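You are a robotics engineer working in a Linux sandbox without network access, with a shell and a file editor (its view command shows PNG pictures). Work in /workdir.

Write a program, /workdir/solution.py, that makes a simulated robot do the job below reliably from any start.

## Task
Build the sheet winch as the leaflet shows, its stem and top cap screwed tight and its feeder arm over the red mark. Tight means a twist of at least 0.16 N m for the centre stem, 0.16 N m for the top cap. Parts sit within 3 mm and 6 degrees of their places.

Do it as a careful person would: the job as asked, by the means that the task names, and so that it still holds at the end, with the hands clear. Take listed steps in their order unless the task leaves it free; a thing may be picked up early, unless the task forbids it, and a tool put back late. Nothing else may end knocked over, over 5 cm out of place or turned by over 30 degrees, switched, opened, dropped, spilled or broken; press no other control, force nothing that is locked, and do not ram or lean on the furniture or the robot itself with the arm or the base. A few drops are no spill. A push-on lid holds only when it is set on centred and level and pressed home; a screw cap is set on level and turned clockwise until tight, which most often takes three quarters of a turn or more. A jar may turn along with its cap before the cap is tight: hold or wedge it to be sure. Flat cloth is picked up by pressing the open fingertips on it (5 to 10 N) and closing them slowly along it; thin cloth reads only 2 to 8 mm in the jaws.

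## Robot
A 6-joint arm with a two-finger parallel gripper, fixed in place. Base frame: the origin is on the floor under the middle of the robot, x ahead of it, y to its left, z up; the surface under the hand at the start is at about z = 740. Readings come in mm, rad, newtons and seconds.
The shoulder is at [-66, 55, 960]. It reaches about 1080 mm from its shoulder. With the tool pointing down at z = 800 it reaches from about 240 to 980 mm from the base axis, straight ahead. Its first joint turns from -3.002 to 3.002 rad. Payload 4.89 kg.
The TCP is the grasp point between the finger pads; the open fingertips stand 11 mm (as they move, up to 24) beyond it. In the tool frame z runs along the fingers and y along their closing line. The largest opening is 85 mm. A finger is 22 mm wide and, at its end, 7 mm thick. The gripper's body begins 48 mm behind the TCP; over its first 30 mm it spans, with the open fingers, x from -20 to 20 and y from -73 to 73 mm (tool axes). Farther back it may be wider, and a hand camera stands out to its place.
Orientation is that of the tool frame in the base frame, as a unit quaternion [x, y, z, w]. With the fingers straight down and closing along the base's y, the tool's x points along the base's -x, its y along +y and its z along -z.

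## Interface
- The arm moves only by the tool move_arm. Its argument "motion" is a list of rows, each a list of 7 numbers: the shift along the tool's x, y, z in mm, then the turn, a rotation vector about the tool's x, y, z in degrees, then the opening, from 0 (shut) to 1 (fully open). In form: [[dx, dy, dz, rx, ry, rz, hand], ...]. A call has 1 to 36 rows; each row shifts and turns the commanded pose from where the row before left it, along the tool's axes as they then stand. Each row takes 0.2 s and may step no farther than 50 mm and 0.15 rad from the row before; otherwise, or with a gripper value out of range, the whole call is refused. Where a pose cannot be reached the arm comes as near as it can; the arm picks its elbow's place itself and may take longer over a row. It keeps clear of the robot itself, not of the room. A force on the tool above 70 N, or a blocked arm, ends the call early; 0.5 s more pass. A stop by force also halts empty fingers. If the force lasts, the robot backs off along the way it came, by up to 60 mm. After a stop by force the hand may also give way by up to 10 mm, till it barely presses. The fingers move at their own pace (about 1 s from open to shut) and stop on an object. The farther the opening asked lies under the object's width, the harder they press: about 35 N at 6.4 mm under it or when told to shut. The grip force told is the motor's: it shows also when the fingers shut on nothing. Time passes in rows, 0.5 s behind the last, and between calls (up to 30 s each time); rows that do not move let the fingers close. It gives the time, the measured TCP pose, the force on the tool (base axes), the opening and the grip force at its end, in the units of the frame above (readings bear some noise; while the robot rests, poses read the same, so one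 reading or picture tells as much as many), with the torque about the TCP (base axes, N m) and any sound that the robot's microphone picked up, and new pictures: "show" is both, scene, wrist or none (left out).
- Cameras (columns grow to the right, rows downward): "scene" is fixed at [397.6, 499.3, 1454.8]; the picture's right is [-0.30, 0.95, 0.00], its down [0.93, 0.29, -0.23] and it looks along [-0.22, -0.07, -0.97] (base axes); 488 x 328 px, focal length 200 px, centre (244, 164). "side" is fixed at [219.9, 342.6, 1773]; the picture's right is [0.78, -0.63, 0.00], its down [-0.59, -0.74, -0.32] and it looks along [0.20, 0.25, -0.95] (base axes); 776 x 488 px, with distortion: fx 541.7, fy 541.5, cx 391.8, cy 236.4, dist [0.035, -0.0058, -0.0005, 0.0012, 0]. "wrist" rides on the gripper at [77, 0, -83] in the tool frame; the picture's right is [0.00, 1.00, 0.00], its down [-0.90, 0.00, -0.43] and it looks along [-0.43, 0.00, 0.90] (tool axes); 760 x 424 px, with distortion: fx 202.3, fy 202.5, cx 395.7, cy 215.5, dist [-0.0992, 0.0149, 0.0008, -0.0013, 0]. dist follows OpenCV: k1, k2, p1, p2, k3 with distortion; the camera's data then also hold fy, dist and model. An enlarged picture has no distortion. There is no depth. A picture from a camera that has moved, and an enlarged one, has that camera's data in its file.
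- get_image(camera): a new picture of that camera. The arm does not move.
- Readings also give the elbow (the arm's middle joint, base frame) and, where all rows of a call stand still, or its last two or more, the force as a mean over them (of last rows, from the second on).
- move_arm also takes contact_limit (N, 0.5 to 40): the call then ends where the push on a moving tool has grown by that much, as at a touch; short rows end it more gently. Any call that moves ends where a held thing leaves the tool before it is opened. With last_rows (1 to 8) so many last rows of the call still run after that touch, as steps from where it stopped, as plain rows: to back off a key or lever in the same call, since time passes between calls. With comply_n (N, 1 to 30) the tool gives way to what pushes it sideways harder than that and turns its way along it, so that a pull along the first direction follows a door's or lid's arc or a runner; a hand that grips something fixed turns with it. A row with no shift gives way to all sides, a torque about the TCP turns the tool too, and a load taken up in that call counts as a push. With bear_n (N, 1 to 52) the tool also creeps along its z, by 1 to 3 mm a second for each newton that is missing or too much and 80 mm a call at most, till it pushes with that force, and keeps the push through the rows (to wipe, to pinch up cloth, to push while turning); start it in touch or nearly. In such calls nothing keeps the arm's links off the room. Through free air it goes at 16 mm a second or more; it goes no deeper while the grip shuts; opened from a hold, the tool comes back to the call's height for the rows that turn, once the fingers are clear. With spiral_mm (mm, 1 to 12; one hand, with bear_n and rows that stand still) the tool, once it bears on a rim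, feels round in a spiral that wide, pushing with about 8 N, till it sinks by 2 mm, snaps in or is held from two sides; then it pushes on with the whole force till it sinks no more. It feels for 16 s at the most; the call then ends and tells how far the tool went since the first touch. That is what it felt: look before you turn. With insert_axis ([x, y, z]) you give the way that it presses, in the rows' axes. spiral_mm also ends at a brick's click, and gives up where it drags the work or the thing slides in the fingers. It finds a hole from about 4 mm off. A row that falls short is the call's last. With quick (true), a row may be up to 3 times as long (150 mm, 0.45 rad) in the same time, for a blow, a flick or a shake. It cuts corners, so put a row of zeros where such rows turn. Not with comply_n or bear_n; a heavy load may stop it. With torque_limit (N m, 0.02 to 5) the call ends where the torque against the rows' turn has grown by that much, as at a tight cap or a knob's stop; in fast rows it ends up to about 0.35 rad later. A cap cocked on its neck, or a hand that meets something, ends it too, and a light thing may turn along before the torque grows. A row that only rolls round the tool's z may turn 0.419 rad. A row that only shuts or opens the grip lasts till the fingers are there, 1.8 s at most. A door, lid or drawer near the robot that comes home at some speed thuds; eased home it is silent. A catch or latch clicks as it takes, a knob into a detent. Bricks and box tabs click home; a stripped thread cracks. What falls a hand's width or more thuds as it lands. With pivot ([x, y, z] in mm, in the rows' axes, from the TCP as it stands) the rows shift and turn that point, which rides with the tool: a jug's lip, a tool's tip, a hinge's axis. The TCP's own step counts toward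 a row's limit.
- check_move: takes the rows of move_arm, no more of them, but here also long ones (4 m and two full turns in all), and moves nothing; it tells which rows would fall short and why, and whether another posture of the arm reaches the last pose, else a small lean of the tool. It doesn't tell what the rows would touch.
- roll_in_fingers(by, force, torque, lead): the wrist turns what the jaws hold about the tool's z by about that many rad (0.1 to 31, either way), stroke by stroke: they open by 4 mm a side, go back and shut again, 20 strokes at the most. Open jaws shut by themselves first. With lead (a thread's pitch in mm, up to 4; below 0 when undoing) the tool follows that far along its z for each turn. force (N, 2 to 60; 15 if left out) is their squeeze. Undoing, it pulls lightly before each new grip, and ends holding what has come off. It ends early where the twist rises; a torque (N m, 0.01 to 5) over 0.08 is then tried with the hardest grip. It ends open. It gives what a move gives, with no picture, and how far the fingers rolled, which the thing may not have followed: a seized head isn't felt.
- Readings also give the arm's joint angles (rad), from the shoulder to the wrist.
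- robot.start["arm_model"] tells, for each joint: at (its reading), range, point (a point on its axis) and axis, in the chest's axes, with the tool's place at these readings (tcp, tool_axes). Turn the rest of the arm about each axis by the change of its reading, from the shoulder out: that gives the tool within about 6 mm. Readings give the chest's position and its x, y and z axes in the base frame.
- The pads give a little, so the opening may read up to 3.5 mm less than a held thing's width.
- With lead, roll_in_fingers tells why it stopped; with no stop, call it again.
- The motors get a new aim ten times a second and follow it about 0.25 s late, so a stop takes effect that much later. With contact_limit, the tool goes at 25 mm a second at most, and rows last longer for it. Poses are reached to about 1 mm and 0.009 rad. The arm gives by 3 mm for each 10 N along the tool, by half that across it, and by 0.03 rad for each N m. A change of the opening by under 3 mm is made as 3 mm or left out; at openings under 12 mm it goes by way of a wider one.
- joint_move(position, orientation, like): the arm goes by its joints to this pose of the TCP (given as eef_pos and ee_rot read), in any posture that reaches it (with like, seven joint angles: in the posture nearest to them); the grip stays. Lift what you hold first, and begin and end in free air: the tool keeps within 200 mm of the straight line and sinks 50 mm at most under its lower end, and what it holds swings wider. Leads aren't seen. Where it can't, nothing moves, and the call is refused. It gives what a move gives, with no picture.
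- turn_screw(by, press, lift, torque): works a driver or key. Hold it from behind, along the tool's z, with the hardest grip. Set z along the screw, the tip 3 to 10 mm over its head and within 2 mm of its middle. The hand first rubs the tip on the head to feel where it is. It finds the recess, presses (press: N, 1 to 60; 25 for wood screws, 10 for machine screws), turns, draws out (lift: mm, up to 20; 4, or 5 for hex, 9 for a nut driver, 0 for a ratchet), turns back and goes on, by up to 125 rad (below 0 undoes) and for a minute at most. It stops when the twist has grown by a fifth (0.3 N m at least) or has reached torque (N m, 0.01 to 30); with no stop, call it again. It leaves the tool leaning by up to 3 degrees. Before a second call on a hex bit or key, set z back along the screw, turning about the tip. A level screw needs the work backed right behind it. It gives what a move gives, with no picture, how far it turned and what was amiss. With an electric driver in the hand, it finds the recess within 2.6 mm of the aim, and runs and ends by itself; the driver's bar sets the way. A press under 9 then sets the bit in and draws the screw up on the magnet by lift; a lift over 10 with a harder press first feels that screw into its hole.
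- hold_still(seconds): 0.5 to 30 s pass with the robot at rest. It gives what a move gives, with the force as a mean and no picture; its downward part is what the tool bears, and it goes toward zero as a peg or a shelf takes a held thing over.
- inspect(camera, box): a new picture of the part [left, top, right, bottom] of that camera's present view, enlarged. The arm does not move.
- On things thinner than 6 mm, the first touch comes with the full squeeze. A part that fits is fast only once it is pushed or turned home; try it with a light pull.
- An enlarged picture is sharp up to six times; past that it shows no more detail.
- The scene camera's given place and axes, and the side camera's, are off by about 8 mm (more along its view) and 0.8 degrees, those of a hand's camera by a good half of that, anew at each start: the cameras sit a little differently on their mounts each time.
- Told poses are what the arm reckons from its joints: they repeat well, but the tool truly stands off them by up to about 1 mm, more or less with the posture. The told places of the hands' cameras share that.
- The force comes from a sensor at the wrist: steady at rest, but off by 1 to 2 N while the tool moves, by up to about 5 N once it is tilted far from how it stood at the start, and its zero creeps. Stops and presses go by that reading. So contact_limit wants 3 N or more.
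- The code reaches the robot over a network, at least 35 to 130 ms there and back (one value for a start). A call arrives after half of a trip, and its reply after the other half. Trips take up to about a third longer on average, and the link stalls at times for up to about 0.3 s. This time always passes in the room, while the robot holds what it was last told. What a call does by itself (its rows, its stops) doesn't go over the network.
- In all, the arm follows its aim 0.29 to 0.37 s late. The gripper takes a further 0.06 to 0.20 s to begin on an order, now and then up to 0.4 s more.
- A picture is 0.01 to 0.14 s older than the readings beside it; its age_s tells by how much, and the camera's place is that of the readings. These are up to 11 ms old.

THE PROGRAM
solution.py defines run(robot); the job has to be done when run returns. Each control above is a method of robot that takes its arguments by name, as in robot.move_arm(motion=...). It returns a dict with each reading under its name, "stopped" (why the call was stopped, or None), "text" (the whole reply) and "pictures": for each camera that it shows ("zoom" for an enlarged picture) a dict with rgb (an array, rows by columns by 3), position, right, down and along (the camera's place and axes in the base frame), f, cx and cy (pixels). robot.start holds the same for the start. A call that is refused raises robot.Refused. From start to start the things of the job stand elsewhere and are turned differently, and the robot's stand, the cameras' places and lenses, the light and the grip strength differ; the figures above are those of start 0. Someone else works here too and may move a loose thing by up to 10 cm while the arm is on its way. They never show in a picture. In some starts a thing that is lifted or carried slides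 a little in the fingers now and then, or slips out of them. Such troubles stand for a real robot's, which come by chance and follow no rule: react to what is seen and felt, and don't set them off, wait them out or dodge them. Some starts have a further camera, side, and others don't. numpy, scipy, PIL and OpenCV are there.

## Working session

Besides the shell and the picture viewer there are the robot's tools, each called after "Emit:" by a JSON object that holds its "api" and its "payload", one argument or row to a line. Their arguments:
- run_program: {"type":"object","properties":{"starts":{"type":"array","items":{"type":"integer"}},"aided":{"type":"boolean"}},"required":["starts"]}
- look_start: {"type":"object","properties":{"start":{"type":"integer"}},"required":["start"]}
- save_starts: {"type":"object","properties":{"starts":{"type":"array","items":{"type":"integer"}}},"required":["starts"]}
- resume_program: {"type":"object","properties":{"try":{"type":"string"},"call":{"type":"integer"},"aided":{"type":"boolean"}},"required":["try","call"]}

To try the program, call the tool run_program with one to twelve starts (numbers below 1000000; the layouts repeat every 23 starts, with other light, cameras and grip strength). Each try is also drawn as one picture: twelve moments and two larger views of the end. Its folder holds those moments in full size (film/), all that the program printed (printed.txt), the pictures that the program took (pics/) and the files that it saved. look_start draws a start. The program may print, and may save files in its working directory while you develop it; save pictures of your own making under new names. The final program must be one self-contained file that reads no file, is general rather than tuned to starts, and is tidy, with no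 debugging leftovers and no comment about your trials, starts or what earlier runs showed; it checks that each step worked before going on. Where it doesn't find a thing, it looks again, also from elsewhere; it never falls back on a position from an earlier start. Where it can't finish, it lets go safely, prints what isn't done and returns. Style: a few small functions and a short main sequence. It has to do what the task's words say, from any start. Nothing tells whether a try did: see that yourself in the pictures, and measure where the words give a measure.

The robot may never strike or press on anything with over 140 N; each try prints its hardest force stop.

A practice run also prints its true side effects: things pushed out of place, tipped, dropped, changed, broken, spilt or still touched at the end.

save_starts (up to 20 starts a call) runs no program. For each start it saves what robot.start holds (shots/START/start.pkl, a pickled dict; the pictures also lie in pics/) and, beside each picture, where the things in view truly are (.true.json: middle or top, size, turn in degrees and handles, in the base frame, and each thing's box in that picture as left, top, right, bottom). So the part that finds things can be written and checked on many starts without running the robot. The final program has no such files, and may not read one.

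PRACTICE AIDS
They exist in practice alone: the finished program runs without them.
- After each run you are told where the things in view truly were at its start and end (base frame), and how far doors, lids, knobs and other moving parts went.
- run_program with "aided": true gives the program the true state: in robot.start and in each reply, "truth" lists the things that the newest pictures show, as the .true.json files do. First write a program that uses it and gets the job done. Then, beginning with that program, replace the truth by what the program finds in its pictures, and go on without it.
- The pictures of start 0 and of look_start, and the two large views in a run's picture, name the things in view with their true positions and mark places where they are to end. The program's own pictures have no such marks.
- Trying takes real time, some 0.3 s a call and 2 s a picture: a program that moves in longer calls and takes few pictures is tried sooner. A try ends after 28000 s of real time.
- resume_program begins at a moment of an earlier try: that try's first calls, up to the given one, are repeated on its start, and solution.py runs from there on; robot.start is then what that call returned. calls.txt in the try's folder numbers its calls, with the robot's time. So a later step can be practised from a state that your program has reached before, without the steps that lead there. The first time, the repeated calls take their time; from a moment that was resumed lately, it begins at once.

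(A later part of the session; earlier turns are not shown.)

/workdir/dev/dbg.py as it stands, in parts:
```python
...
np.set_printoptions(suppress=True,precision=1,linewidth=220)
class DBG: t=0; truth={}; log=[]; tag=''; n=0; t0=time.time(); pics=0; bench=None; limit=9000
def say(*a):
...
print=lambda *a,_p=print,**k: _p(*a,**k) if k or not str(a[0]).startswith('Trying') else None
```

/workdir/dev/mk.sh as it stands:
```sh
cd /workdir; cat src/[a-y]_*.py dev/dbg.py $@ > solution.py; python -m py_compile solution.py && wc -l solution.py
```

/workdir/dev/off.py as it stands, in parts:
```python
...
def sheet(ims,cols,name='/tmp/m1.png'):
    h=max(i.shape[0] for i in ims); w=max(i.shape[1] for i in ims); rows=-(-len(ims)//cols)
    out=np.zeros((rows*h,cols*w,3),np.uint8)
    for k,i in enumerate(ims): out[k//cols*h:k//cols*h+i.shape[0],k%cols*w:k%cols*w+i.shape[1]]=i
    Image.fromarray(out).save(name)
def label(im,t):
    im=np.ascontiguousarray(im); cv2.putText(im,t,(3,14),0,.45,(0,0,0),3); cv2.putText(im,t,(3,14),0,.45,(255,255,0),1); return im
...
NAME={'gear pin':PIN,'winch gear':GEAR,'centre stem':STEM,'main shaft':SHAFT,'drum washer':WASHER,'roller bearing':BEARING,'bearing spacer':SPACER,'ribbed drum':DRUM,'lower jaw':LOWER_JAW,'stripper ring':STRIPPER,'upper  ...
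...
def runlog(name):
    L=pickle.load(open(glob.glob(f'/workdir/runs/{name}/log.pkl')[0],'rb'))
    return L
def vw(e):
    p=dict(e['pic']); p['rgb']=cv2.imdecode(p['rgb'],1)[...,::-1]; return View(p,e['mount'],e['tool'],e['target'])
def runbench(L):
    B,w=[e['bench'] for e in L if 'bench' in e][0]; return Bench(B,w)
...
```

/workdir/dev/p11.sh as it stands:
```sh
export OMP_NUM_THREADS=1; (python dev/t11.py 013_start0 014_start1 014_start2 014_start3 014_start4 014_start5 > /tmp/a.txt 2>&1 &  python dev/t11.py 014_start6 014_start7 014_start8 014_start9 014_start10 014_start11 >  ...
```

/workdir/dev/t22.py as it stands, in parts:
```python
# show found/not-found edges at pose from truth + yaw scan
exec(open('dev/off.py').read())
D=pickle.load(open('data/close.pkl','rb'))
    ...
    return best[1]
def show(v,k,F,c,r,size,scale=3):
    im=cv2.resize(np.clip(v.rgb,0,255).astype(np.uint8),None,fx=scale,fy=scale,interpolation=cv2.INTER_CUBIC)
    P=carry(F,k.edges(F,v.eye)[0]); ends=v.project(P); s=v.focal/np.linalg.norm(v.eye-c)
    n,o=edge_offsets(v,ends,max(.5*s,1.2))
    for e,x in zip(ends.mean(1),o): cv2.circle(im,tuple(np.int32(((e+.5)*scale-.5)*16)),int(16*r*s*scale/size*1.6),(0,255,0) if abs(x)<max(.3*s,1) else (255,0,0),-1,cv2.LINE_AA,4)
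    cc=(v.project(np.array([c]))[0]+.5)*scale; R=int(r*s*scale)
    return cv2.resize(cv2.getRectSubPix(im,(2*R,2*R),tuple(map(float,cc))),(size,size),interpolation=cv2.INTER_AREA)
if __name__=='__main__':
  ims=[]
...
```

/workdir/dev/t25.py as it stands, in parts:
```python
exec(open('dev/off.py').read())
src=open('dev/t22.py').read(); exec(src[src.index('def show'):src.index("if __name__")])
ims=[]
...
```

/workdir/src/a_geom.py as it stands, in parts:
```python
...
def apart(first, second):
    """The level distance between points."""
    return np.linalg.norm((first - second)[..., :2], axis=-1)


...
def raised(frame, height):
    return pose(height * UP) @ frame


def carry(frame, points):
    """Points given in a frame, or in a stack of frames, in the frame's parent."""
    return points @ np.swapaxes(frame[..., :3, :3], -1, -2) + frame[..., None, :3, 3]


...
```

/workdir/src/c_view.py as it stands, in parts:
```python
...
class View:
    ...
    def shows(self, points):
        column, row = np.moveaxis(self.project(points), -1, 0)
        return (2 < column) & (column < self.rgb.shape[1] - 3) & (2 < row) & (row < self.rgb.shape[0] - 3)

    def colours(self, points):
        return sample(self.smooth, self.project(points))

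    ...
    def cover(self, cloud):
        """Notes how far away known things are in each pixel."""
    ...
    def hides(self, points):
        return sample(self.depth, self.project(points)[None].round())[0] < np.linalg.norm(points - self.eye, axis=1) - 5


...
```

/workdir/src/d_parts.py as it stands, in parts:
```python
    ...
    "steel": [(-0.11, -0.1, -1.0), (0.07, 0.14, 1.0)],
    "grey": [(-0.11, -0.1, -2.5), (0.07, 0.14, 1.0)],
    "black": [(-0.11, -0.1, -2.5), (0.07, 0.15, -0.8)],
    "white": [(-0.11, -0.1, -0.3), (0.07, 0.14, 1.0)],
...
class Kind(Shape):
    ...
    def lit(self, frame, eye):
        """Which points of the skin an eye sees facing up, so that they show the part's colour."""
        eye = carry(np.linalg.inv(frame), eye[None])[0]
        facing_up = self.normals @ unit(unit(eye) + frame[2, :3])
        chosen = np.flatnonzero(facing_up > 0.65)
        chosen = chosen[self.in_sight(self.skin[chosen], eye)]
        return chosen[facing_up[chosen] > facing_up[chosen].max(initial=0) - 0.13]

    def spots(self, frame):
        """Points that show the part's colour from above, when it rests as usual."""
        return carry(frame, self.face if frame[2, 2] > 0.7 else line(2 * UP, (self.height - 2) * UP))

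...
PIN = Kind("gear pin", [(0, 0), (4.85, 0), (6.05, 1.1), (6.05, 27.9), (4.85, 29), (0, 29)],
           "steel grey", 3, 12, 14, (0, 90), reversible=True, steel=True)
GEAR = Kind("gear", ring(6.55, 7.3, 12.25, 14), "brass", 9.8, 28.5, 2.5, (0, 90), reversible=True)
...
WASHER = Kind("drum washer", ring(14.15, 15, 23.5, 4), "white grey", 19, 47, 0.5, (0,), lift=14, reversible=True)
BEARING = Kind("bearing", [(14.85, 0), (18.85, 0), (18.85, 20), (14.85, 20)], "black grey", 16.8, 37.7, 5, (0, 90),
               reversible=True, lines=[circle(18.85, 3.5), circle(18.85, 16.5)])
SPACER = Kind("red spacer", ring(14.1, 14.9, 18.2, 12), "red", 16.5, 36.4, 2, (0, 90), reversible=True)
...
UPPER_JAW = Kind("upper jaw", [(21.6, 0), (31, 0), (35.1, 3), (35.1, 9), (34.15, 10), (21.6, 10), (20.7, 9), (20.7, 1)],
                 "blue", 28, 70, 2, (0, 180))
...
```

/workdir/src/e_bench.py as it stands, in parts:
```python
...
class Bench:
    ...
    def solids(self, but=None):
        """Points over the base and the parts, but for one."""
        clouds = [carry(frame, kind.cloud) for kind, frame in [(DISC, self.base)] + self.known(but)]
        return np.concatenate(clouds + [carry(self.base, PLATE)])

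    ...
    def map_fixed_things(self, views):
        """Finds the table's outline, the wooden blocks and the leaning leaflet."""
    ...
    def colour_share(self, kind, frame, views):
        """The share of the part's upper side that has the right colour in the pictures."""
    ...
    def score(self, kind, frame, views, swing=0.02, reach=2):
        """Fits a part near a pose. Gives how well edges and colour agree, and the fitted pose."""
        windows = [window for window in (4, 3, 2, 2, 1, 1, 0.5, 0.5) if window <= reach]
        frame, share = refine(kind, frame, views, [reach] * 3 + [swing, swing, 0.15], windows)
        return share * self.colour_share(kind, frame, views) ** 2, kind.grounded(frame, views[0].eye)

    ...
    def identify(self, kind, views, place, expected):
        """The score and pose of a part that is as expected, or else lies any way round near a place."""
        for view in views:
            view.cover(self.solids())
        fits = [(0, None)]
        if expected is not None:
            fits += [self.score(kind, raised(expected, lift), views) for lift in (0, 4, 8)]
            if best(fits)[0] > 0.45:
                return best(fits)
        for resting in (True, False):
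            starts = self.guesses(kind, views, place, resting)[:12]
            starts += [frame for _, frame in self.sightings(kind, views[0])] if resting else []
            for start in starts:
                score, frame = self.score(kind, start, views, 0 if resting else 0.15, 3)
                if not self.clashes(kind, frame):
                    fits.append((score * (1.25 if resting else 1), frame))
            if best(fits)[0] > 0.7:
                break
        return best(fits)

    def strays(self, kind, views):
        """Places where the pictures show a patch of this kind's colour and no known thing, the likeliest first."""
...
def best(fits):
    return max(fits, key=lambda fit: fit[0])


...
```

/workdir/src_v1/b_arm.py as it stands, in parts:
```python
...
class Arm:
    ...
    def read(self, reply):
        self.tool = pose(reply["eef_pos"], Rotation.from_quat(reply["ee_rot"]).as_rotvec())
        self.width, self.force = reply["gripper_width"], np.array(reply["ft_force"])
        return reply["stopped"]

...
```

```bash
cd /workdir && cat > /tmp/d.py <<'EOF'
exec(open('dev/off.py').read())
src=open('dev/t22.py').read(); exec(src[src.index('def show'):src.index("if __name__")])
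ims=[]
for n,k in (('014_start3',9),('014_start4',9),('014_start3',7),('013_start0',12),('014_start2',8),('014_start1',4)):
    L=runlog(n); b=runbench(L)
    C=[e for e in L if e['tag']=='check']; V=[vw(e) for e in C[2*k:2*k+2]]
    for p in b.parts[:k]: p.frame=p.seat
    p=b.parts[k]
    for v in V: v.cover(b.solids())
    s,F=best([b.score(p.kind,raised(p.seat,l),V) for l in (0,4,8)])
    for v in V: ims.append(label(show(v,p.kind,F,p.kind.spots(F).mean(0),p.kind.radius+12,300),f"{n} {s:.2f} c{b.colour_share(p.kind,F,[v]):.2f}"))
sheet(ims,6)
EOF
python /tmp/d.py
```

```text
(no output)
```

View /tmp/m1.png

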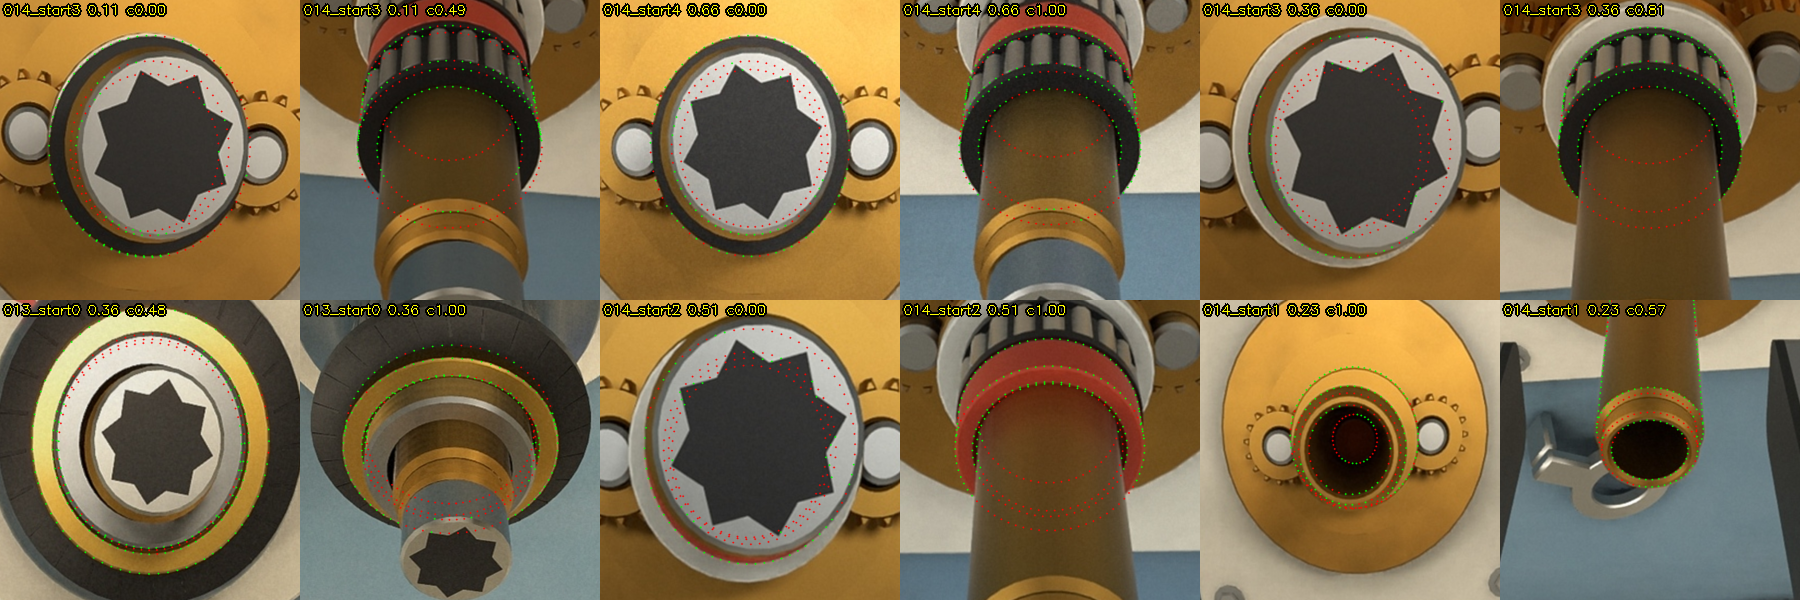

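```bash
cd /workdir && cat > /tmp/d.py <<'EOF'
exec(open('dev/off.py').read())
for k in (7,9,12,4):
  for n in ['013_start0']+[f'014_start{i}' for i in (1,2,3,4,5,7,8,10,11)]:
    L=runlog(n); b=runbench(L)
    C=[e for e in L if e['tag']=='check']; V=[vw(e) for e in C[2*k:2*k+2]]
    if len(V)<2: continue
    for p in b.parts[:k]: p.frame=p.seat
    p=b.parts[k]
    for v in V: v.cover(b.solids())
    s,F=best([b.score(p.kind,raised(p.seat,l),V) for l in (0,4,8)])
    v=V[0 if k==12 else 1]; sp=carry(F,p.kind.skin); lit=p.kind.lit(F,v.eye); lit=lit[~v.hides(sp)[lit]]; lit=lit[v.shows(sp[lit])]
    rgb=v.colours(sp[lit][None])[0]; sh=np.log((rgb+1)/b.white); q=np.c_[sh[:,0]-sh[:,1],sh[:,2]-sh[:,1],sh[:,1]]
    print(k,n,len(lit),'%.2f'%s,np.percentile(q,[10,50,90],axis=0).T.ravel(),np.median(rgb,0).round(),b.white.round())
EOF
python /tmp/d.py
```

```text
7 013_start0 39 0.55 [-0.    0.01  0.04 -0.03  0.01  0.04 -1.81 -1.7  -1.6 ] [40. 36. 30.] [219. 201. 166.]
7 014_start1 38 0.60 [-0.01  0.02  0.05 -0.01  0.02  0.06 -1.77 -1.72 -1.67] [35. 32. 28.] [199. 186. 160.]
7 014_start2 38 0.55 [-0.01  0.01  0.02  0.02  0.02  0.03 -1.89 -1.84 -1.76] [27. 26. 24.] [175. 171. 155.]
7 014_start3 37 0.36 [ 0.01  0.06  0.07 -0.01  0.03  0.05 -1.86 -1.81 -1.74] [28. 24. 21.] [168. 156. 133.]
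7 014_start4 37 0.51 [-0.03 -0.01  0.03 -0.03  0.01  0.04 -1.9  -1.82 -1.76] [33. 32. 29.] [210. 201. 182.]
7 014_start7 38 0.42 [-0.02  0.01  0.06 -0.06 -0.    0.03 -2.05 -1.9  -1.71] [26. 24. 20.] [175. 164. 139.]
7 014_start8 39 0.38 [-0.02 -0.01  0.05 -0.07 -0.    0.04 -2.1  -1.94 -1.79] [22. 20. 17.] [156. 147. 130.]
7 014_start10 37 0.54 [-0.03  0.04  0.06 -0.01  0.03  0.05 -1.89 -1.85 -1.76] [33. 30. 27.] [211. 198. 173.]
9 013_start0 38 0.60 [ 0.    0.04  0.06 -0.02  0.01  0.05 -1.87 -1.78 -1.69] [37. 33. 27.] [219. 201. 166.]
9 014_start1 37 0.50 [-0.03  0.04  0.07 -0.04  0.01  0.03 -1.96 -1.85 -1.66] [31. 28. 25.] [199. 186. 160.]
9 014_start2 38 0.66 [-0.01  0.01  0.03 -0.01  0.02  0.03 -1.96 -1.89 -1.78] [26. 25. 23.] [175. 171. 155.]
9 014_start3 37 0.11 [-0.02  0.07  0.09 -0.04 -0.    0.04 -2.04 -1.96 -1.85] [24. 21. 18.] [168. 156. 133.]
9 014_start4 38 0.66 [-0.02 -0.01  0.03 -0.03  0.02  0.04 -1.96 -1.9  -1.81] [30. 29. 26.] [210. 201. 182.]
9 014_start7 38 0.36 [-0.03  0.03  0.08 -0.05 -0.01  0.03 -1.99 -1.88 -1.73] [26. 24. 20.] [175. 164. 139.]
9 014_start8 38 0.43 [-0.02 -0.    0.06 -0.08 -0.01  0.03 -2.23 -2.06 -1.88] [19. 18. 15.] [156. 147. 130.]
9 014_start10 37 0.67 [-0.01  0.04  0.06 -0.02  0.02  0.04 -1.91 -1.82 -1.76] [34. 31. 27.] [211. 198. 173.]
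12 013_start0 56 0.36 [-0.08  0.03  0.22 -0.79 -0.41 -0.1  -0.57  0.03  0.14] [231. 207. 113.] [219. 201. 166.]
12 014_start1 29 0.66 [ 0.12  0.16  0.19 -0.72 -0.68 -0.67 -0.11  0.09  0.13] [254. 204.  87.] [199. 186. 160.]
12 014_start2 54 0.69 [ 0.12  0.2   0.23 -0.75 -0.7  -0.6  -0.54 -0.18  0.24] [177. 141.  62.] [175. 171. 155.]
12 014_start3 29 0.68 [ 0.17  0.18  0.19 -0.73 -0.68 -0.66 -0.11  0.12  0.18] [227. 175.  76.] [168. 156. 133.]
12 014_start4 37 0.66 [ 0.06  0.2   0.23 -0.76 -0.71 -0.52 -0.62 -0.34  0.13] [182. 142.  61.] [210. 201. 182.]
12 014_start7 27 0.60 [ 0.17  0.18  0.19 -0.73 -0.69 -0.67 -0.1   0.04  0.08] [216. 169.  72.] [175. 164. 139.]
12 014_start10 22 0.42 [-0.02 -0.    0.15 -0.66 -0.35 -0.32 -0.06  0.13  0.15] [239. 225. 138.] [211. 198. 173.]
4 013_start0 69 0.20 [ 0.28  0.32  0.35 -1.02 -0.87 -0.76 -1.04 -0.9  -0.73] [122.  81.  28.] [219. 201. 166.]
4 014_start1 81 0.23 [ 0.28  0.32  0.35 -0.97 -0.88 -0.74 -0.93 -0.85 -0.61] [116.  79.  28.] [199. 186. 160.]
4 014_start2 68 0.18 [ 0.28  0.31  0.33 -0.92 -0.83 -0.71 -0.87 -0.79 -0.53] [108.  76.  31.] [175. 171. 155.]
4 014_start3 79 0.23 [ 0.29  0.32  0.34 -0.99 -0.85 -0.73 -0.86 -0.79 -0.45] [105.  69.  25.] [168. 156. 133.]
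4 014_start4 86 0.26 [ 0.29  0.33  0.35 -0.95 -0.86 -0.72 -1.   -0.93 -0.65] [115.  79.  30.] [210. 201. 182.]
4 014_start7 73 0.22 [ 0.28  0.31  0.35 -1.03 -0.89 -0.74 -0.93 -0.82 -0.51] [105.  71.  26.] [175. 164. 139.]
4 014_start8 74 0.17 [ 0.3   0.33  0.36 -1.12 -0.9  -0.79 -1.09 -0.9  -0.65] [88. 59. 20.] [156. 147. 130.]
4 014_start10 88 0.29 [ 0.27  0.32  0.35 -0.93 -0.86 -0.72 -0.89 -0.83 -0.5 ] [128.  85.  32.] [211. 198. 173.]
```

```bash
cd /workdir && python - <<'EOF'
s=open('src/d_parts.py').read()
s=s.replace('"grey": [(-0.11, -0.1, -2.5), (0.07, 0.14, 1.0)]','"grey": [(-0.11, -0.11, -3.0), (0.1, 0.14, 1.0)]').replace('"black": [(-0.11, -0.1, -2.5), (0.07, 0.15, -0.8)]','"black": [(-0.11, -0.18, -3.0), (0.15, 0.15, -0.8)]')
open('src/d_parts.py','w').write(s)
s=open('src/e_bench.py').read()
s=s.replace('''            fits += [self.score(kind, raised(expected, lift), views) for lift in (0, 4, 8)]
            if best(fits)[0] > 0.45:
                return best(fits)
''','''            score, frame = best(self.score(kind, raised(expected, lift), views) for lift in (0, 4, 8))
            fits.append((1.6 * score, frame))
            if score > 0.45:
                return fits[-1]
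''')
open('src/e_bench.py','w').write(s)
EOF
cat > dev/t28.py <<'EOF'
# strays after the drop tests: views tagged survey2, nothing known
exec(open('dev/off.py').read())
ims=[]
for n in sys.argv[1:]:
    L=runlog(n); b=runbench(L); b.map_fixed_things([vw(e) for e in L if e['tag']=='survey'][:12])
    E=[e for e in L if e['tag']=='survey2']; V=[vw(e) for e in E]
    T=list({(t['name'],tuple(t['centre'])):t for e in E for t in e['truth'] if t['name'] in NAME and t['centre'][2]>700}.values())
    out=[]
    for k in NAME.values():
        S=[p for p,_ in b.strays(k,V)]; ts=[t for t in T if NAME[t['name']] is k]
        others=[t for t in T if NAME[t['name']] is not k]
        false=[p for p in S if all(apart(p,np.array(t['centre']))>NAME[t['name']].reach+15 for t in T)]
        for t in ts:
            d=[apart(p,np.array(t['centre'])) for p in S]
            out.append(f"{k.name[-6:]}:{min(d+[999]):.0f}")
        if k in (PIN,GEAR,BEARING,SPACER,UPPER_JAW,WASHER): out.append(f'[F{len(false)}]')
    print(n,' '.join(out),flush=True)
EOF
python dev/t28.py 016_start{0,1,2,3,4,5,7,9}
```

```text
016_start0 ar pin:15 ar pin:4 [F4] gear:6 gear:86 [F3] e stem:3  shaft:11 washer:5 [F4] earing:8 earing:7 [F4] [F0] drum:14 er jaw:19 r ring:2 er jaw:14 [F0] er arm:7 op cap:1
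016_start1 ar pin:12 ar pin:4 [F7] gear:2 gear:2 [F0] e stem:11  shaft:6 washer:3 [F2] earing:3 earing:7 [F2] spacer:4 [F0] drum:19 er jaw:4 r ring:20 er jaw:8 [F0] er arm:76 op cap:0
016_start2 ar pin:52 ar pin:3 [F5] gear:2 gear:10 [F3] e stem:2  shaft:5 washer:12 [F3] earing:3 earing:2 [F4] spacer:3 [F0] drum:6 er jaw:16 r ring:4 er jaw:3 [F0] er arm:2 op cap:7
016_start3 ar pin:3 ar pin:3 [F5] gear:5 gear:69 [F2] e stem:3  shaft:12 washer:23 [F3] earing:60 earing:30 [F4] spacer:3 [F0] drum:5 er jaw:2 r ring:3 er jaw:12 [F0] er arm:226 op cap:19
016_start4 ar pin:10 ar pin:4 [F10] gear:139 gear:5 [F1] e stem:999  shaft:39 washer:59 [F3] earing:2 earing:52 [F4] spacer:3 [F0] drum:6 er jaw:5 r ring:17 [F0] er arm:3 op cap:41
016_start5 ar pin:2 ar pin:2 [F6] gear:5 gear:2 [F3] e stem:0  shaft:20 washer:18 [F3] earing:5 earing:2 [F4] spacer:2 [F0] drum:18 er jaw:4 r ring:12 er jaw:12 [F0] er arm:8 op cap:7
016_start7 [F15] [F9] [F15] [F15] [F2] [F1]
016_start9 ar pin:2 ar pin:2 [F18] gear:400 [F3] e stem:1  shaft:31 washer:25 [F12] earing:5 earing:20 [F14] spacer:3 [F0] drum:15 er jaw:4 r ring:1 er jaw:7 [F0] er arm:5 op cap:7
```

```bash
cd /workdir && sed -i 's/limit=9000/limit=1500/' dev/dbg.py && sh dev/mk.sh dev/e10.py
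```

```text
1419 solution.py
```

Emit:
{"api": "run_program", "payload": {
  "starts": [0,3,9],
  "aided": true
}}

```text
start 0: the program ran to its end; ended at 950 s after 476 calls; force stops 0; side effects: sheet bearing is still touched; picture: runs/017_start0/film.png
truly, at the start (base frame, mm): gear pin middle [430.0, 892.0, 754.0], turned -103.0 degrees; winch gear middle [230.0, 557.0, 747.0], turned -134.0 degrees; gear pin middle [352.0, 534.0, 754.0], turned 144.0 degrees; winch gear middle [322.0, 776.0, 747.0], turned -45.0 degrees; main shaft middle [266.0, 921.0, 807.0], turned -36.0 degrees; drum washer middle [243.0, 729.0, 756.0], turned -36.0 degrees; roller bearing middle [179.0, 837.0, 750.0], turned -171.0 degrees; roller bearing middle [191.0, 621.0, 750.0], turned 74.0 degrees; bearing spacer middle [96.0, 905.0, 746.0], turned 125.0 degrees; ribbed drum middle [615.0, 323.0, 795.0], turned -33.0 degrees; lower jaw middle [501.0, 470.0, 744.0], turned -175.0 degrees; stripper ring middle [644.0, 524.0, 743.0], turned -140.0 degrees; upper jaw middle [481.0, 818.0, 745.0], turned -38.0 degrees; feeder arm middle [379.0, 400.0, 744.0], turned 132.0 degrees; centre stem middle [245.0, 812.0, 760.0], turned 145.0 degrees; top cap middle [310.0, 495.0, 749.0], turned -178.0 degrees
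truly, at the end (base frame, mm): gear pin middle [354.0, 693.0, 766.0], turned -66.0 degrees; winch gear middle [354.0, 693.0, 769.0], turned -82.0 degrees; gear pin middle [395.0, 651.0, 766.0], turned -113.0 degrees; winch gear middle [396.0, 651.0, 769.0], turned 169.0 degrees; main shaft middle [374.0, 672.0, 837.0], turned -40.0 degrees; drum washer middle [375.0, 672.0, 790.0], turned -49.0 degrees; roller bearing middle [375.0, 672.0, 931.0], turned -174.0 degrees; roller bearing middle [191.0, 621.0, 750.0], turned 74.0 degrees; bearing spacer middle [96.0, 905.0, 746.0], turned 125.0 degrees; ribbed drum middle [615.0, 323.0, 795.0], turned -33.0 degrees; lower jaw middle [501.0, 470.0, 744.0], turned -175.0 degrees; stripper ring middle [644.0, 524.0, 743.0], turned -140.0 degrees; upper jaw middle [518.0, 844.0, 745.0], turned -44.0 degrees; feeder arm middle [379.0, 400.0, 744.0], turned 132.0 degrees; centre stem middle [375.0, 672.0, 825.0], turned 94.0 degrees; top cap middle [310.0, 495.0, 749.0], turned -178.0 degrees
1185, in regard
    view = arm.look(kind.middle(frame), max(kind.radius, kind.height / 2) + 15)
  File "solution.py", line 1331, in _l
    if time.time()-DBG.t0>DBG.limit: raise SystemError('out of time')
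                                     ^^^^^^^^^^^^^^^^^^^^^^^^^^^^^^^^
SystemError: out of time

end 7

start 3: the program ran to its end; ended at 936 s after 392 calls; force stops 0; side effects: none; picture: runs/017_start3/film.png
truly, at the start (base frame, mm): gear pin middle [518.0, 464.0, 754.0], turned -133.0 degrees; winch gear middle [259.0, 939.0, 747.0], turned -18.0 degrees; gear pin middle [287.0, 794.0, 754.0], turned -76.0 degrees; winch gear middle [177.0, 485.0, 747.0], turned 35.0 degrees; main shaft middle [192.0, 696.0, 807.0], turned -50.0 degrees; drum washer middle [174.0, 575.0, 756.0], turned -70.0 degrees; roller bearing middle [95.0, 549.0, 750.0], turned 62.0 degrees; roller bearing middle [6.0, 624.0, 750.0], turned 127.0 degrees; bearing spacer middle [485.0, 557.0, 746.0], turned -28.0 degrees; ribbed drum middle [719.0, 317.0, 795.0], turned -140.0 degrees; lower jaw middle [583.0, 207.0, 744.0], turned 100.0 degrees; stripper ring middle [570.0, 58.0, 743.0], turned -148.0 degrees; upper jaw middle [498.0, 322.0, 745.0], turned 76.0 degrees; feeder arm middle [251.0, 516.0, 748.0], turned -120.0 degrees; centre stem middle [69.0, 860.0, 760.0], turned -65.0 degrees; top cap middle [361.0, 672.0, 749.0], turned -33.0 degrees
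truly, at the end (base frame, mm): gear pin middle [361.0, 474.0, 766.0], turned -29.0 degrees; winch gear middle [361.0, 474.0, 769.0], turned 29.0 degrees; gear pin middle [319.0, 515.0, 766.0], turned 137.0 degrees; winch gear middle [318.0, 515.0, 769.0], turned 108.0 degrees; main shaft middle [391.0, 699.0, 750.0], turned 80.0 degrees; drum washer middle [174.0, 575.0, 756.0], turned -70.0 degrees; roller bearing middle [95.0, 549.0, 750.0], turned 62.0 degrees; roller bearing middle [6.0, 624.0, 750.0], turned 127.0 degrees; bearing spacer middle [637.0, 510.0, 746.0], turned -37.0 degrees; ribbed drum middle [719.0, 317.0, 795.0], turned -140.0 degrees; lower jaw middle [583.0, 207.0, 744.0], turned 100.0 degrees; stripper ring middle [570.0, 58.0, 743.0], turned -148.0 degrees; upper jaw middle [498.0, 322.0, 745.0], turned 76.0 degrees; feeder arm middle [249.0, 516.0, 748.0], turned -120.0 degrees; centre stem middle [339.0, 495.0, 825.0], turned -61.0 degrees; top cap middle [374.0, 734.0, 749.0], turned -20.0 degrees
arm.look(middle, part.kind.reach + 40))
                 ~~~~~~~~^^^^^^^^^^^^^^^^^^^^^^^^^^^^^^
  File "solution.py", line 1331, in _l
    if time.time()-DBG.t0>DBG.limit: raise SystemError('out of time')
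                                     ^^^^^^^^^^^^^^^^^^^^^^^^^^^^^^^^
SystemError: out of time

end 5

start 9: the program ran to its end; ended at 321 s after 155 calls; force stops 0; side effects: none; picture: runs/017_start9/film.png
truly, at the start (base frame, mm): gear pin middle [672.0, 548.0, 754.0], turned 113.0 degrees; winch gear middle [634.0, 401.0, 747.0], turned -109.0 degrees; gear pin middle [741.0, 206.0, 754.0], turned 7.0 degrees; winch gear middle [582.0, 496.0, 747.0], turned -170.0 degrees; main shaft middle [715.0, 367.0, 807.0], turned -82.0 degrees; drum washer middle [535.0, 262.0, 756.0], turned -71.0 degrees; roller bearing middle [750.0, 574.0, 750.0], turned 54.0 degrees; roller bearing middle [616.0, 330.0, 750.0], turned -165.0 degrees; bearing spacer middle [433.0, 59.0, 746.0], turned 118.0 degrees; ribbed drum middle [818.0, -253.0, 795.0], turned 115.0 degrees; lower jaw middle [556.0, -87.0, 744.0], turned 50.0 degrees; stripper ring middle [574.0, -233.0, 743.0], turned -99.0 degrees; upper jaw middle [399.0, -283.0, 745.0], turned -17.0 degrees; feeder arm middle [649.0, 47.0, 748.0], turned 97.0 degrees; centre stem middle [580.0, 421.0, 760.0], turned -69.0 degrees; top cap middle [459.0, -20.0, 749.0], turned 52.0 degrees
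truly, at the end (base frame, mm): gear pin middle [622.0, 144.0, 768.0], turned -48.0 degrees; winch gear middle [634.0, 401.0, 747.0], turned -109.0 degrees; gear pin middle [741.0, 206.0, 754.0], turned 7.0 degrees; winch gear middle [582.0, 496.0, 747.0], turned -170.0 degrees; main shaft middle [715.0, 367.0, 807.0], turned -82.0 degrees; drum washer middle [535.0, 262.0, 756.0], turned -71.0 degrees; roller bearing middle [750.0, 574.0, 750.0], turned 54.0 degrees; roller bearing middle [616.0, 330.0, 750.0], turned -165.0 degrees; bearing spacer middle [433.0, 59.0, 746.0], turned 118.0 degrees; ribbed drum middle [818.0, -253.0, 795.0], turned 115.0 degrees; lower jaw middle [556.0, -87.0, 744.0], turned 50.0 degrees; stripper ring middle [574.0, -233.0, 743.0], turned -99.0 degrees; upper jaw middle [399.0, -283.0, 745.0], turned -17.0 degrees; feeder arm middle [649.0, 47.0, 748.0], turned 97.0 degrees; centre stem middle [580.0, 421.0, 760.0], turned -69.0 degrees; top cap middle [459.0, -20.0, 749.0], turned 52.0 degrees
Stopped: the gear pin could not be fitted. Not fitted: gear pin, gear pin, gear, gear, centre stem, main shaft, drum washer, bearing, red spacer, bearing, drum, lower jaw, stripper ring, upper jaw, feeder arm, top cap.
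end 0
```

```bash
cd /workdir && cut -c1-175 runs/017_start9/log.txt | head -50; echo; cut -c1-175 runs/017_start3/log.txt | grep -v "released\|stop: stopped in row.*touch"
```

```text
[    5    10] base [587.2 105.1 762. ]
[   30    46] calibrated [589.3 109.5 762. ] -89.88 [ 0.3  1.5 -3.4] [-0.04, 0.62, 0.23]
[   50    82]   survey
[   50   123] stock missing [] leaflet True
[   50   123] == 0 gear pin
[   89   165]   ident gear pin exp [671. 548. 740.] 1.41 tilt 0 true-est [ 0.8  0.1 -0.5] tilt 0 yaw 113.0 z [740.0, 769.0] (0s)
[  106   191]   picked slant 0.0 tool 0.2 open 26 w 12.0 roll 0.04 grasp [ 0.   0.1 38.3] score 0.85 true-est [ 0.8  0.1 -0.6] tilt 0 yaw 113.0 z [740.0, 769.0]
[  112   202]   FORCED DROP at [589.2  80.1 814.7] 19/21
[  112   202] !! TROUBLE dropped
[  122   223]   ident gear pin exp [589.  80. 752.] 0.32 tilt 90 true-est [ 31.7 109.3  17. ] tilt 90 yaw -48.0 z [760.0, 776.0] (5s)
[  136   242]     stop: stopped in row 9: touch F [ 1.2 -0.3 -0.9] z 772.2 w 26.0 
[  136   242] !! TROUBLE the fingers did not get hold of the gear pin
[  145   261]   ident gear pin exp [590.  35. 745.] 0.53 tilt 90 true-est [ 29.1 110.6  21.9] tilt 90 yaw -48.0 z [760.0, 776.0] (3s)
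[  160   278]     stop: stopped in row 8: touch F [-1.  -0.8  1. ] z 775.8 w 26.0 
[  160   278] !! TROUBLE the fingers did not get hold of the gear pin
[  173   301]   ident gear pin exp [593.  33. 740.] 0.52 tilt 90 true-est [ 28.9 110.6  21.9] tilt 90 yaw -48.0 z [760.0, 776.0] (3s)
[  173   301] !! TROUBLE the hand can't get at the gear pin
[  183   322]   ident gear pin exp [593.  33. 740.] 0.52 tilt 90 true-est [ 28.2 110.8  21.9] tilt 90 yaw -48.0 z [760.0, 776.0] (5s)
[  183   322] !! TROUBLE the hand can't get at the gear pin
[  196   345]   ident gear pin exp [594.  33. 740.] 0.55 tilt 90 true-est [ 27.  110.7  21.9] tilt 90 yaw -48.0 z [760.0, 776.0] (5s)
[  196   345] !! TROUBLE the hand can't get at the gear pin
[  209   369]   ident gear pin exp [595.  33. 740.] 0.55 tilt 90 true-est [ 27.3 110.8  21.9] tilt 90 yaw -48.0 z [760.0, 776.0] (4s)
[  209   369] !! TROUBLE the hand can't get at the gear pin
[  220   390]   ident gear pin exp [595.  33. 740.] 0.53 tilt 90 true-est [ 27.1 110.7  21.9] tilt 90 yaw -48.0 z [760.0, 776.0] (5s)
[  220   391] !! TROUBLE the hand can't get at the gear pin
[  233   414]   ident gear pin exp [595.  33. 740.] 0.55 tilt 90 true-est [ 25.5 110.6  21.9] tilt 90 yaw -48.0 z [760.0, 776.0] (4s)
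[  233   414] !! TROUBLE the hand can't get at the gear pin
[  245   436]   ident gear pin exp [597.  33. 740.] 0.57 tilt 90 true-est [ 23.  110.6  21.9] tilt 90 yaw -48.0 z [760.0, 776.0] (4s)
[  245   437] !! TROUBLE the hand can't get at the gear pin
[  256   455]   ident gear pin exp [599.  33. 740.] 0.62 tilt 90 true-est [ 21.2 110.8  22. ] tilt 90 yaw -48.0 z [760.0, 776.0] (4s)
[  256   456] !! TROUBLE the hand can't get at the gear pin
[  268   474]   ident gear pin exp [601.  33. 740.] 0.60 tilt 90 true-est [ 21.1 110.6  21.9] tilt 90 yaw -48.0 z [760.0, 776.0] (4s)
[  268   475] !! TROUBLE the hand can't get at the gear pin
[  280   494]   ident gear pin exp [601.  33. 740.] 0.62 tilt 90 true-est [ 20.6 110.7  21.9] tilt 90 yaw -48.0 z [760.0, 776.0] (4s)
[  280   495] !! TROUBLE the hand can't get at the gear pin
[  292   511]   ident gear pin exp [601.  33. 740.] 0.61 tilt 90 true-est [ 20.4 110.7  21.9] tilt 90 yaw -48.0 z [760.0, 776.0] (4s)
[  292   511] !! TROUBLE the hand can't get at the gear pin
[  303   528]   ident gear pin exp [602.  33. 740.] 0.61 tilt 90 true-est [ 20.4 110.7  21.9] tilt 90 yaw -48.0 z [760.0, 776.0] (5s)
[  303   528] !! TROUBLE the hand can't get at the gear pin
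[  316   546]   ident gear pin exp [602.  33. 740.] 0.59 tilt 90 true-est [ 20.3 110.8  21.9] tilt 90 yaw -48.0 z [760.0, 776.0] (3s)
[  316   546] !! TROUBLE the hand can't get at the gear pin
[  316   546] !! TROUBLE the gear pin could not be fitted
[  321   551] end 0

[    5     9] base [341.9 498.  762. ]
[   29    47] calibrated [339.4 494.4 762. ] -44.99 [-2.8 -0.4 -1.3] [0.39, 0.41, -0.55]
[   48    82]   survey
[   48   144] stock missing [] leaflet True
[   48   144] == 0 gear pin
[   88   184]   ident gear pin exp [519. 463. 740.] 1.45 tilt 1 true-est [ 0.2  0.9 -0.6] tilt 0 yaw -133.0 z [740.0, 769.0] (0s)
[  102   209]   picked slant -0.2 tool 0.5 open 26 w 12.0 roll 0.06 grasp [ 0.1  0.2 38.9] score 0.90 true-est [-0.2  0.7 -0.6] tilt 0 yaw -133.0 z [740.0, 769.0]
[  105   214]   FORCED DROP at [517.8 463.3 809.7] 1/12
[  105   214] !! TROUBLE dropped
[  113   228]   ident gear pin any [502. 472. 740.] 1.04 tilt 90 true-est [-0.3 -0.9 -0. ] tilt 90 yaw -117.0 z [740.0, 752.0] (1s)
[  127   250]   picked slant -44.6 tool 45.0 open 26 w 12.0 roll 0.67 grasp [ -0.2 -21.   36.5] score 0.77 true-est [-0.3 -1.1 -0.1] tilt 90 yaw -117.0 z [740.0, 752.0]
[  132   263]   in hand: moved [ 0.4 -0.2 -0.5] slant -44.2 share 0.77/0.77 true-est [-0.1  0.4 -0.8] tilt 179 yaw -29.0 z [782.0, 812.0]
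[  151   293]   ident gear pin exp [360. 474. 752.] 1.34 tilt 0 true-est [ 0.6  0.7 -2.1] tilt 180 yaw -29.0 z [752.0, 781.0] (0s)
[  151   293] == 1 gear pin
[  159   307]   ident gear pin exp [287. 794. 740.] 1.49 tilt 0 true-est [ 0.7  0.4 -0.5] tilt 0 yaw -76.0 z [740.0, 769.0] (0s)
[  177   333]   picked slant 0.1 tool -0.0 open 26 w 12.0 roll -0.09 grasp [-0.3 -0.  38.4] score 0.93 true-est [ 0.3  0.2 -0.6] tilt 0 yaw -76.0 z [740.0, 769.0]
[  180   339]   FORCED DROP at [309.7 585.3 814.3] 8/12
[  180   339] !! TROUBLE dropped
[  190   353]   ident gear pin any [318. 649. 740.] 0.93 tilt 90 true-est [ 0.3  0.5 -0. ] tilt 90 yaw -66.0 z [739.0, 753.0] (1s)
[  210   381]   picked slant -48.8 tool 41.0 open 26 w 12.0 roll -2.52 grasp [-0.2 20.7 32.2] score 0.84 true-est [-0.   0.4 -0.1] tilt 90 yaw -66.0 z [739.0, 753.0]
[  217   398]   in hand: moved [ 0.1 -0.1 -0.8] slant -48.4 share 0.76/0.78 true-est [ 0.9 -0.4 -1.2] tilt 179 yaw 137.0 z [780.0, 810.0]
[  230   421]   ident gear pin exp [319. 515. 752.] 1.40 tilt 0 true-est [-0.3  0.2 -1.9] tilt 180 yaw 133.0 z [752.0, 781.0] (0s)
[  230   421] == 2 gear
[  239   435]   ident gear exp [260. 939. 740.] 1.23 tilt 0 true-est [ 0.2  0.4 -0. ] tilt 0 yaw -18.0 z [740.0, 754.0] (0s)
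[  253   455]   picked slant -20.0 tool -19.9 open 42.5 w 28.3 roll 0.0 grasp [-0.6 -1.9 28.7] score 0.84 true-est [-0.4  0.1 -0. ] tilt 0 yaw -18.0 z [740.0, 754.0]
[  255   458]   FORCED DROP at [259.4 939.2 801.3] 2/15
[  255   458] !! TROUBLE dropped
[  265   472]   ident gear any [260. 941. 740.] 0.96 tilt 0 true-est [ 0.2  0.6 -0. ] tilt 0 yaw -17.0 z [740.0, 754.0] (1s)
[  281   491]   picked slant -19.7 tool -20.1 open 42.5 w 28.3 roll -0.0 grasp [-0.6 -1.9 28.8] score 0.81 true-est [-0.3  0.1 -0. ] tilt 0 yaw -17.0 z [740.0, 754.0]
[  285   498]   in hand: moved [-0.1  0.1 -0.8] slant -19.6 share 0.78/0.78 true-est [ 0.6  0.1 -0.2] tilt 0 yaw 29.0 z [802.0, 816.0]
[  302   519]   ident gear exp [360. 474. 762.] 1.18 tilt 0 true-est [ 0.2  0.6 -0.9] tilt 0 yaw 29.0 z [762.0, 776.0] (0s)
[  302   519] == 3 gear
[  310   528]   ident gear exp [177. 485. 740.] 1.20 tilt 0 true-est [ 0.5  0.3 -0. ] tilt 0 yaw 35.0 z [740.0, 754.0] (0s)
[  324   547]   picked slant 0.0 tool 0.1 open 42.5 w 28.3 roll 0.02 grasp [-0.3  0.1 26.7] score 0.81 true-est [ 0.2 -0.3 -0. ] tilt 0 yaw 35.0 z [740.0, 754.0]
[  327   552]   FORCED DROP at [318.2 515.9 827.1] 8/10
[  327   552] !! TROUBLE dropped
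[  337   571]   ident gear any [223. 666. 740.] 0.00 (5s)
[  347   588]   ident gear exp [319. 515. 762.] 0.21 tilt 0 true-est [-55.3  -6.  -10.9] tilt 140 yaw 88.0 z [747.0, 783.0] (4s)
[  370   620]   survey
[  379   633]   ident gear any [176. 829. 740.] 0.00 (3s)
[  387   647]   ident gear any [276. 494. 747.] 0.69 tilt 40 true-est [ 0.5  0.7 -0.9] tilt 140 yaw 88.0 z [747.0, 783.0] (3s)
[  405   670]   picked slant -30.1 tool 10.2 open 42.5 w 27.9 roll 1.35 grasp [-6.2 -0.1 28.8] score 0.58 true-est [ 1.1  0.3 -2.4] tilt 140 yaw 88.0 z [747.0, 783.0]
[  408   677]   in hand: moved [ 0.4 -0.5 -0.6] slant -30.2 share 0.75/0.75 true-est [ 1.3  0.1 -0.9] tilt 179 yaw 109.0 z [799.0, 814.0]
[  424   701]   ident gear exp [319. 515. 762.] 1.27 tilt 0 true-est [-0.2  0.1 -0.5] tilt 180 yaw 109.0 z [762.0, 776.0] (0s)
[  424   701] == 4 centre stem
[  432   714]   ident centre stem exp [ 69. 860. 740.] 1.33 tilt 96 true-est [0.5 0.4 0.3] tilt 96 yaw -65.0 z [727.0, 792.0] (0s)
[  445   731]   picked slant -57.0 tool 39.3 open 40.4 w 26.8 roll 1.88 grasp [-16.9  -0.   74.6] score 0.90 true-est [0.4 0.  0.4] tilt 96 yaw -65.0 z [727.0, 792.0]
[  451   742]     stop:  F [ 0.2 -4.   0.3] z 990.3 w 38.4 ['heard: thud']
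[  452   743]   FORCED DROP at [308.2 535.4 976.4] 20/26
[  452   743] !! TROUBLE dropped
[  463   759]   ident centre stem any [580. 490. 740.] 0.99 tilt 96 true-est [-0.  -0.1  0.4] tilt 96 yaw -30.0 z [722.0, 797.0] (2s)
[  483   780]   picked slant -48.7 tool 47.5 open 40.4 w 26.8 roll 2.93 grasp [-13.8  -1.4  76.2] score 0.85 true-est [-0.3 -0.1  0.3] tilt 96 yaw -30.0 z [722.0, 797.0]
[  489   790]   in hand: moved [-0.2  0.8 -0.5] slant -48.8 share 0.75/0.75 true-est [ 0.9  0.3 -1.2] tilt 1 yaw -61.0 z [796.0, 923.0]
[  508   819]   ident centre stem exp [339. 494. 762.] 0.97 tilt 0 true-est [-0.3  0.9 -0.1] tilt 0 yaw -61.0 z [767.0, 893.0] (0s)
[  519   912]     roll: fingers rolled: 18.326 | strokes: 7
[  585   941]     roll: fingers rolled: 0.314 | strokes: 2 | stopped: the twist at the wrist rose to the torque asked for
[  607   941]     stop: the twist at the wrist rose to the torque asked for F [-0.8  0.4 -0.6] z 882.5 w 41.6 
[  615   953]   ident centre stem exp [339. 494. 762.] 0.96 tilt 0 true-est [-0.3  0.7 -0.3] tilt 0 yaw -61.0 z [762.0, 888.0] (0s)
[  615   953] == 5 main shaft
[  624   964]   ident main shaft exp [192. 695. 744.] 1.35 tilt 0 true-est [ 0.4  1.8 -2.2] tilt 0 yaw -50.0 z [744.0, 871.0] (0s)
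[  641   987]   picked slant 0.1 tool 0.5 open 36.8 w 22.4 roll -0.01 grasp [  0.1  -0.4 140.5] score 0.83 true-est [ 0.2  1.1 -2.5] tilt 0 yaw -50.0 z [744.0, 871.0]
[  643   991]     stop:  F [-0.6  0.9 -0.1] z 1030.2 w 34.8 ['heard: thud']
[  644   993]   FORCED DROP at [296.9 551.2 953. ] 7/11
[  644   993] !! TROUBLE dropped
[  652  1020]   ident main shaft exp [339. 494. 775.] 0.38 tilt 89 true-est [ 95.2 160.6 -35. ] tilt 89 yaw 80.0 z [733.0, 767.0] (15s)
[  672  1039] !! TROUBLE the main shaft is not where it was
[  681  1068]   ident main shaft exp [296. 538. 775.] 0.23 tilt 89 true-est [ 95.4 161.  -38.7] tilt 89 yaw 80.0 z [733.0, 767.0] (14s)
[  700  1112]   ident main shaft exp [339. 494. 775.] 0.35 tilt 89 true-est [  6.9 250.  -35.3] tilt 89 yaw 80.0 z [733.0, 767.0] (18s)
[  722  1135] !! TROUBLE the main shaft is not where it was
[  731  1163]   ident main shaft exp [384. 449. 775.] 0.27 tilt 137 true-est [ 15.5 264.4 -74.8] tilt 89 yaw 80.0 z [733.0, 767.0] (13s)
[  750  1201]   ident main shaft exp [339. 494. 775.] 0.37 tilt 89 true-est [  8.6 250.8 -37.9] tilt 89 yaw 80.0 z [733.0, 767.0] (16s)
[  780  1237] !! TROUBLE the fingers did not get hold of the main shaft
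[  789  1267]   ident main shaft exp [382. 448. 778.] 0.23 tilt 137 true-est [ 16.  264.4 -74.3] tilt 89 yaw 80.0 z [733.0, 767.0] (15s)
[  809  1306]   ident main shaft exp [339. 494. 775.] 0.41 tilt 89 true-est [  8.7 250.9 -37.2] tilt 89 yaw 80.0 z [733.0, 767.0] (15s)
[  809  1306] !! TROUBLE the hand can't get at the main shaft
[  832  1347]   ident main shaft exp [382. 448. 777.] 0.24 tilt 137 true-est [ 16.  264.6 -74.3] tilt 89 yaw 80.0 z [733.0, 767.0] (13s)
[  850  1385]   ident main shaft exp [339. 494. 775.] 0.38 tilt 89 true-est [  5.8 248.5 -36. ] tilt 89 yaw 80.0 z [733.0, 767.0] (14s)
[  869  1405] !! TROUBLE the main shaft is not where it was
[  878  1435]   ident main shaft exp [385. 451. 776.] 0.26 tilt 137 true-est [ 16.3 264.7 -76.7] tilt 89 yaw 80.0 z [733.0, 767.0] (15s)
[  898  1472]   ident main shaft exp [339. 494. 775.] 0.43 tilt 89 true-est [  8.7 251.  -37.8] tilt 89 yaw 80.0 z [733.0, 767.0] (14s)
[  898  1473] !! TROUBLE the hand can't get at the main shaft
[  919  1514]   ident main shaft exp [382. 448. 778.] 0.25 tilt 137 true-est [ 16.3 264.6 -75.4] tilt 89 yaw 80.0 z [733.0, 767.0] (14s)
[  936  1533] Traceback (most recent call last):
  File "solution.py", line 1397, in run
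    try: _run(Spy(robot))
         ~~~~^^^^^^^^^^^^
  File "solution.py", line 1297, in run
    fit(arm, bench, part)
    ~~~^^^^^^^^^^^^^^^^^^
  File "solution.py", line 1376, in fit
    def fit(arm,b,part): say(f'== {b.parts.index(part)} {part.kind.name}'); _fit(arm,b,part)
                                                                            ~~~~^^^^^^^^^^^^
  File "solution.py", line 1282, in fit
    advance(arm, bench, part)
    ~~~~~~~^^^^^^^^^^^^^^^^^^
  File "solution.py", line 1264, in advance
    locate(arm, bench, part)
    ~~~~~~^^^^^^^^^^^^^^^^^^
  File "solution.py", line 1348, in g
    try: r=f(*a,**k)
           ~^^^^^^^^
  File "solution.py", line 1126, in locate
    seek(arm, bench, part, places(arm, bench, part, expected, view))
    ~~~~^^^^^^^^^^^^^^^^^^^^^^^^^^^^^^^^^^^^^^^^^^^^^^^^^^^^^^^^^^^^
  File "solution.py", line 1348, in g
    try: r=f(*a,**k)
           ~^^^^^^^^
  File "solution.py", line 1082, in seek
    views.append(arm.look(middle, part.kind.reach + 40))
                 ~~~~~~~~^^^^^^^^^^^^^^^^^^^^^^^^^^^^^^
  File "solution.py", line 1331, in _l
    if time.time()-DBG.t0>DBG.limit: raise SystemError('out of time')
                                     ^^^^^^^^^^^^^^^^^^^^^^^^^^^^^^^^
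SystemError: out of time

[  936  1533] end 5
```

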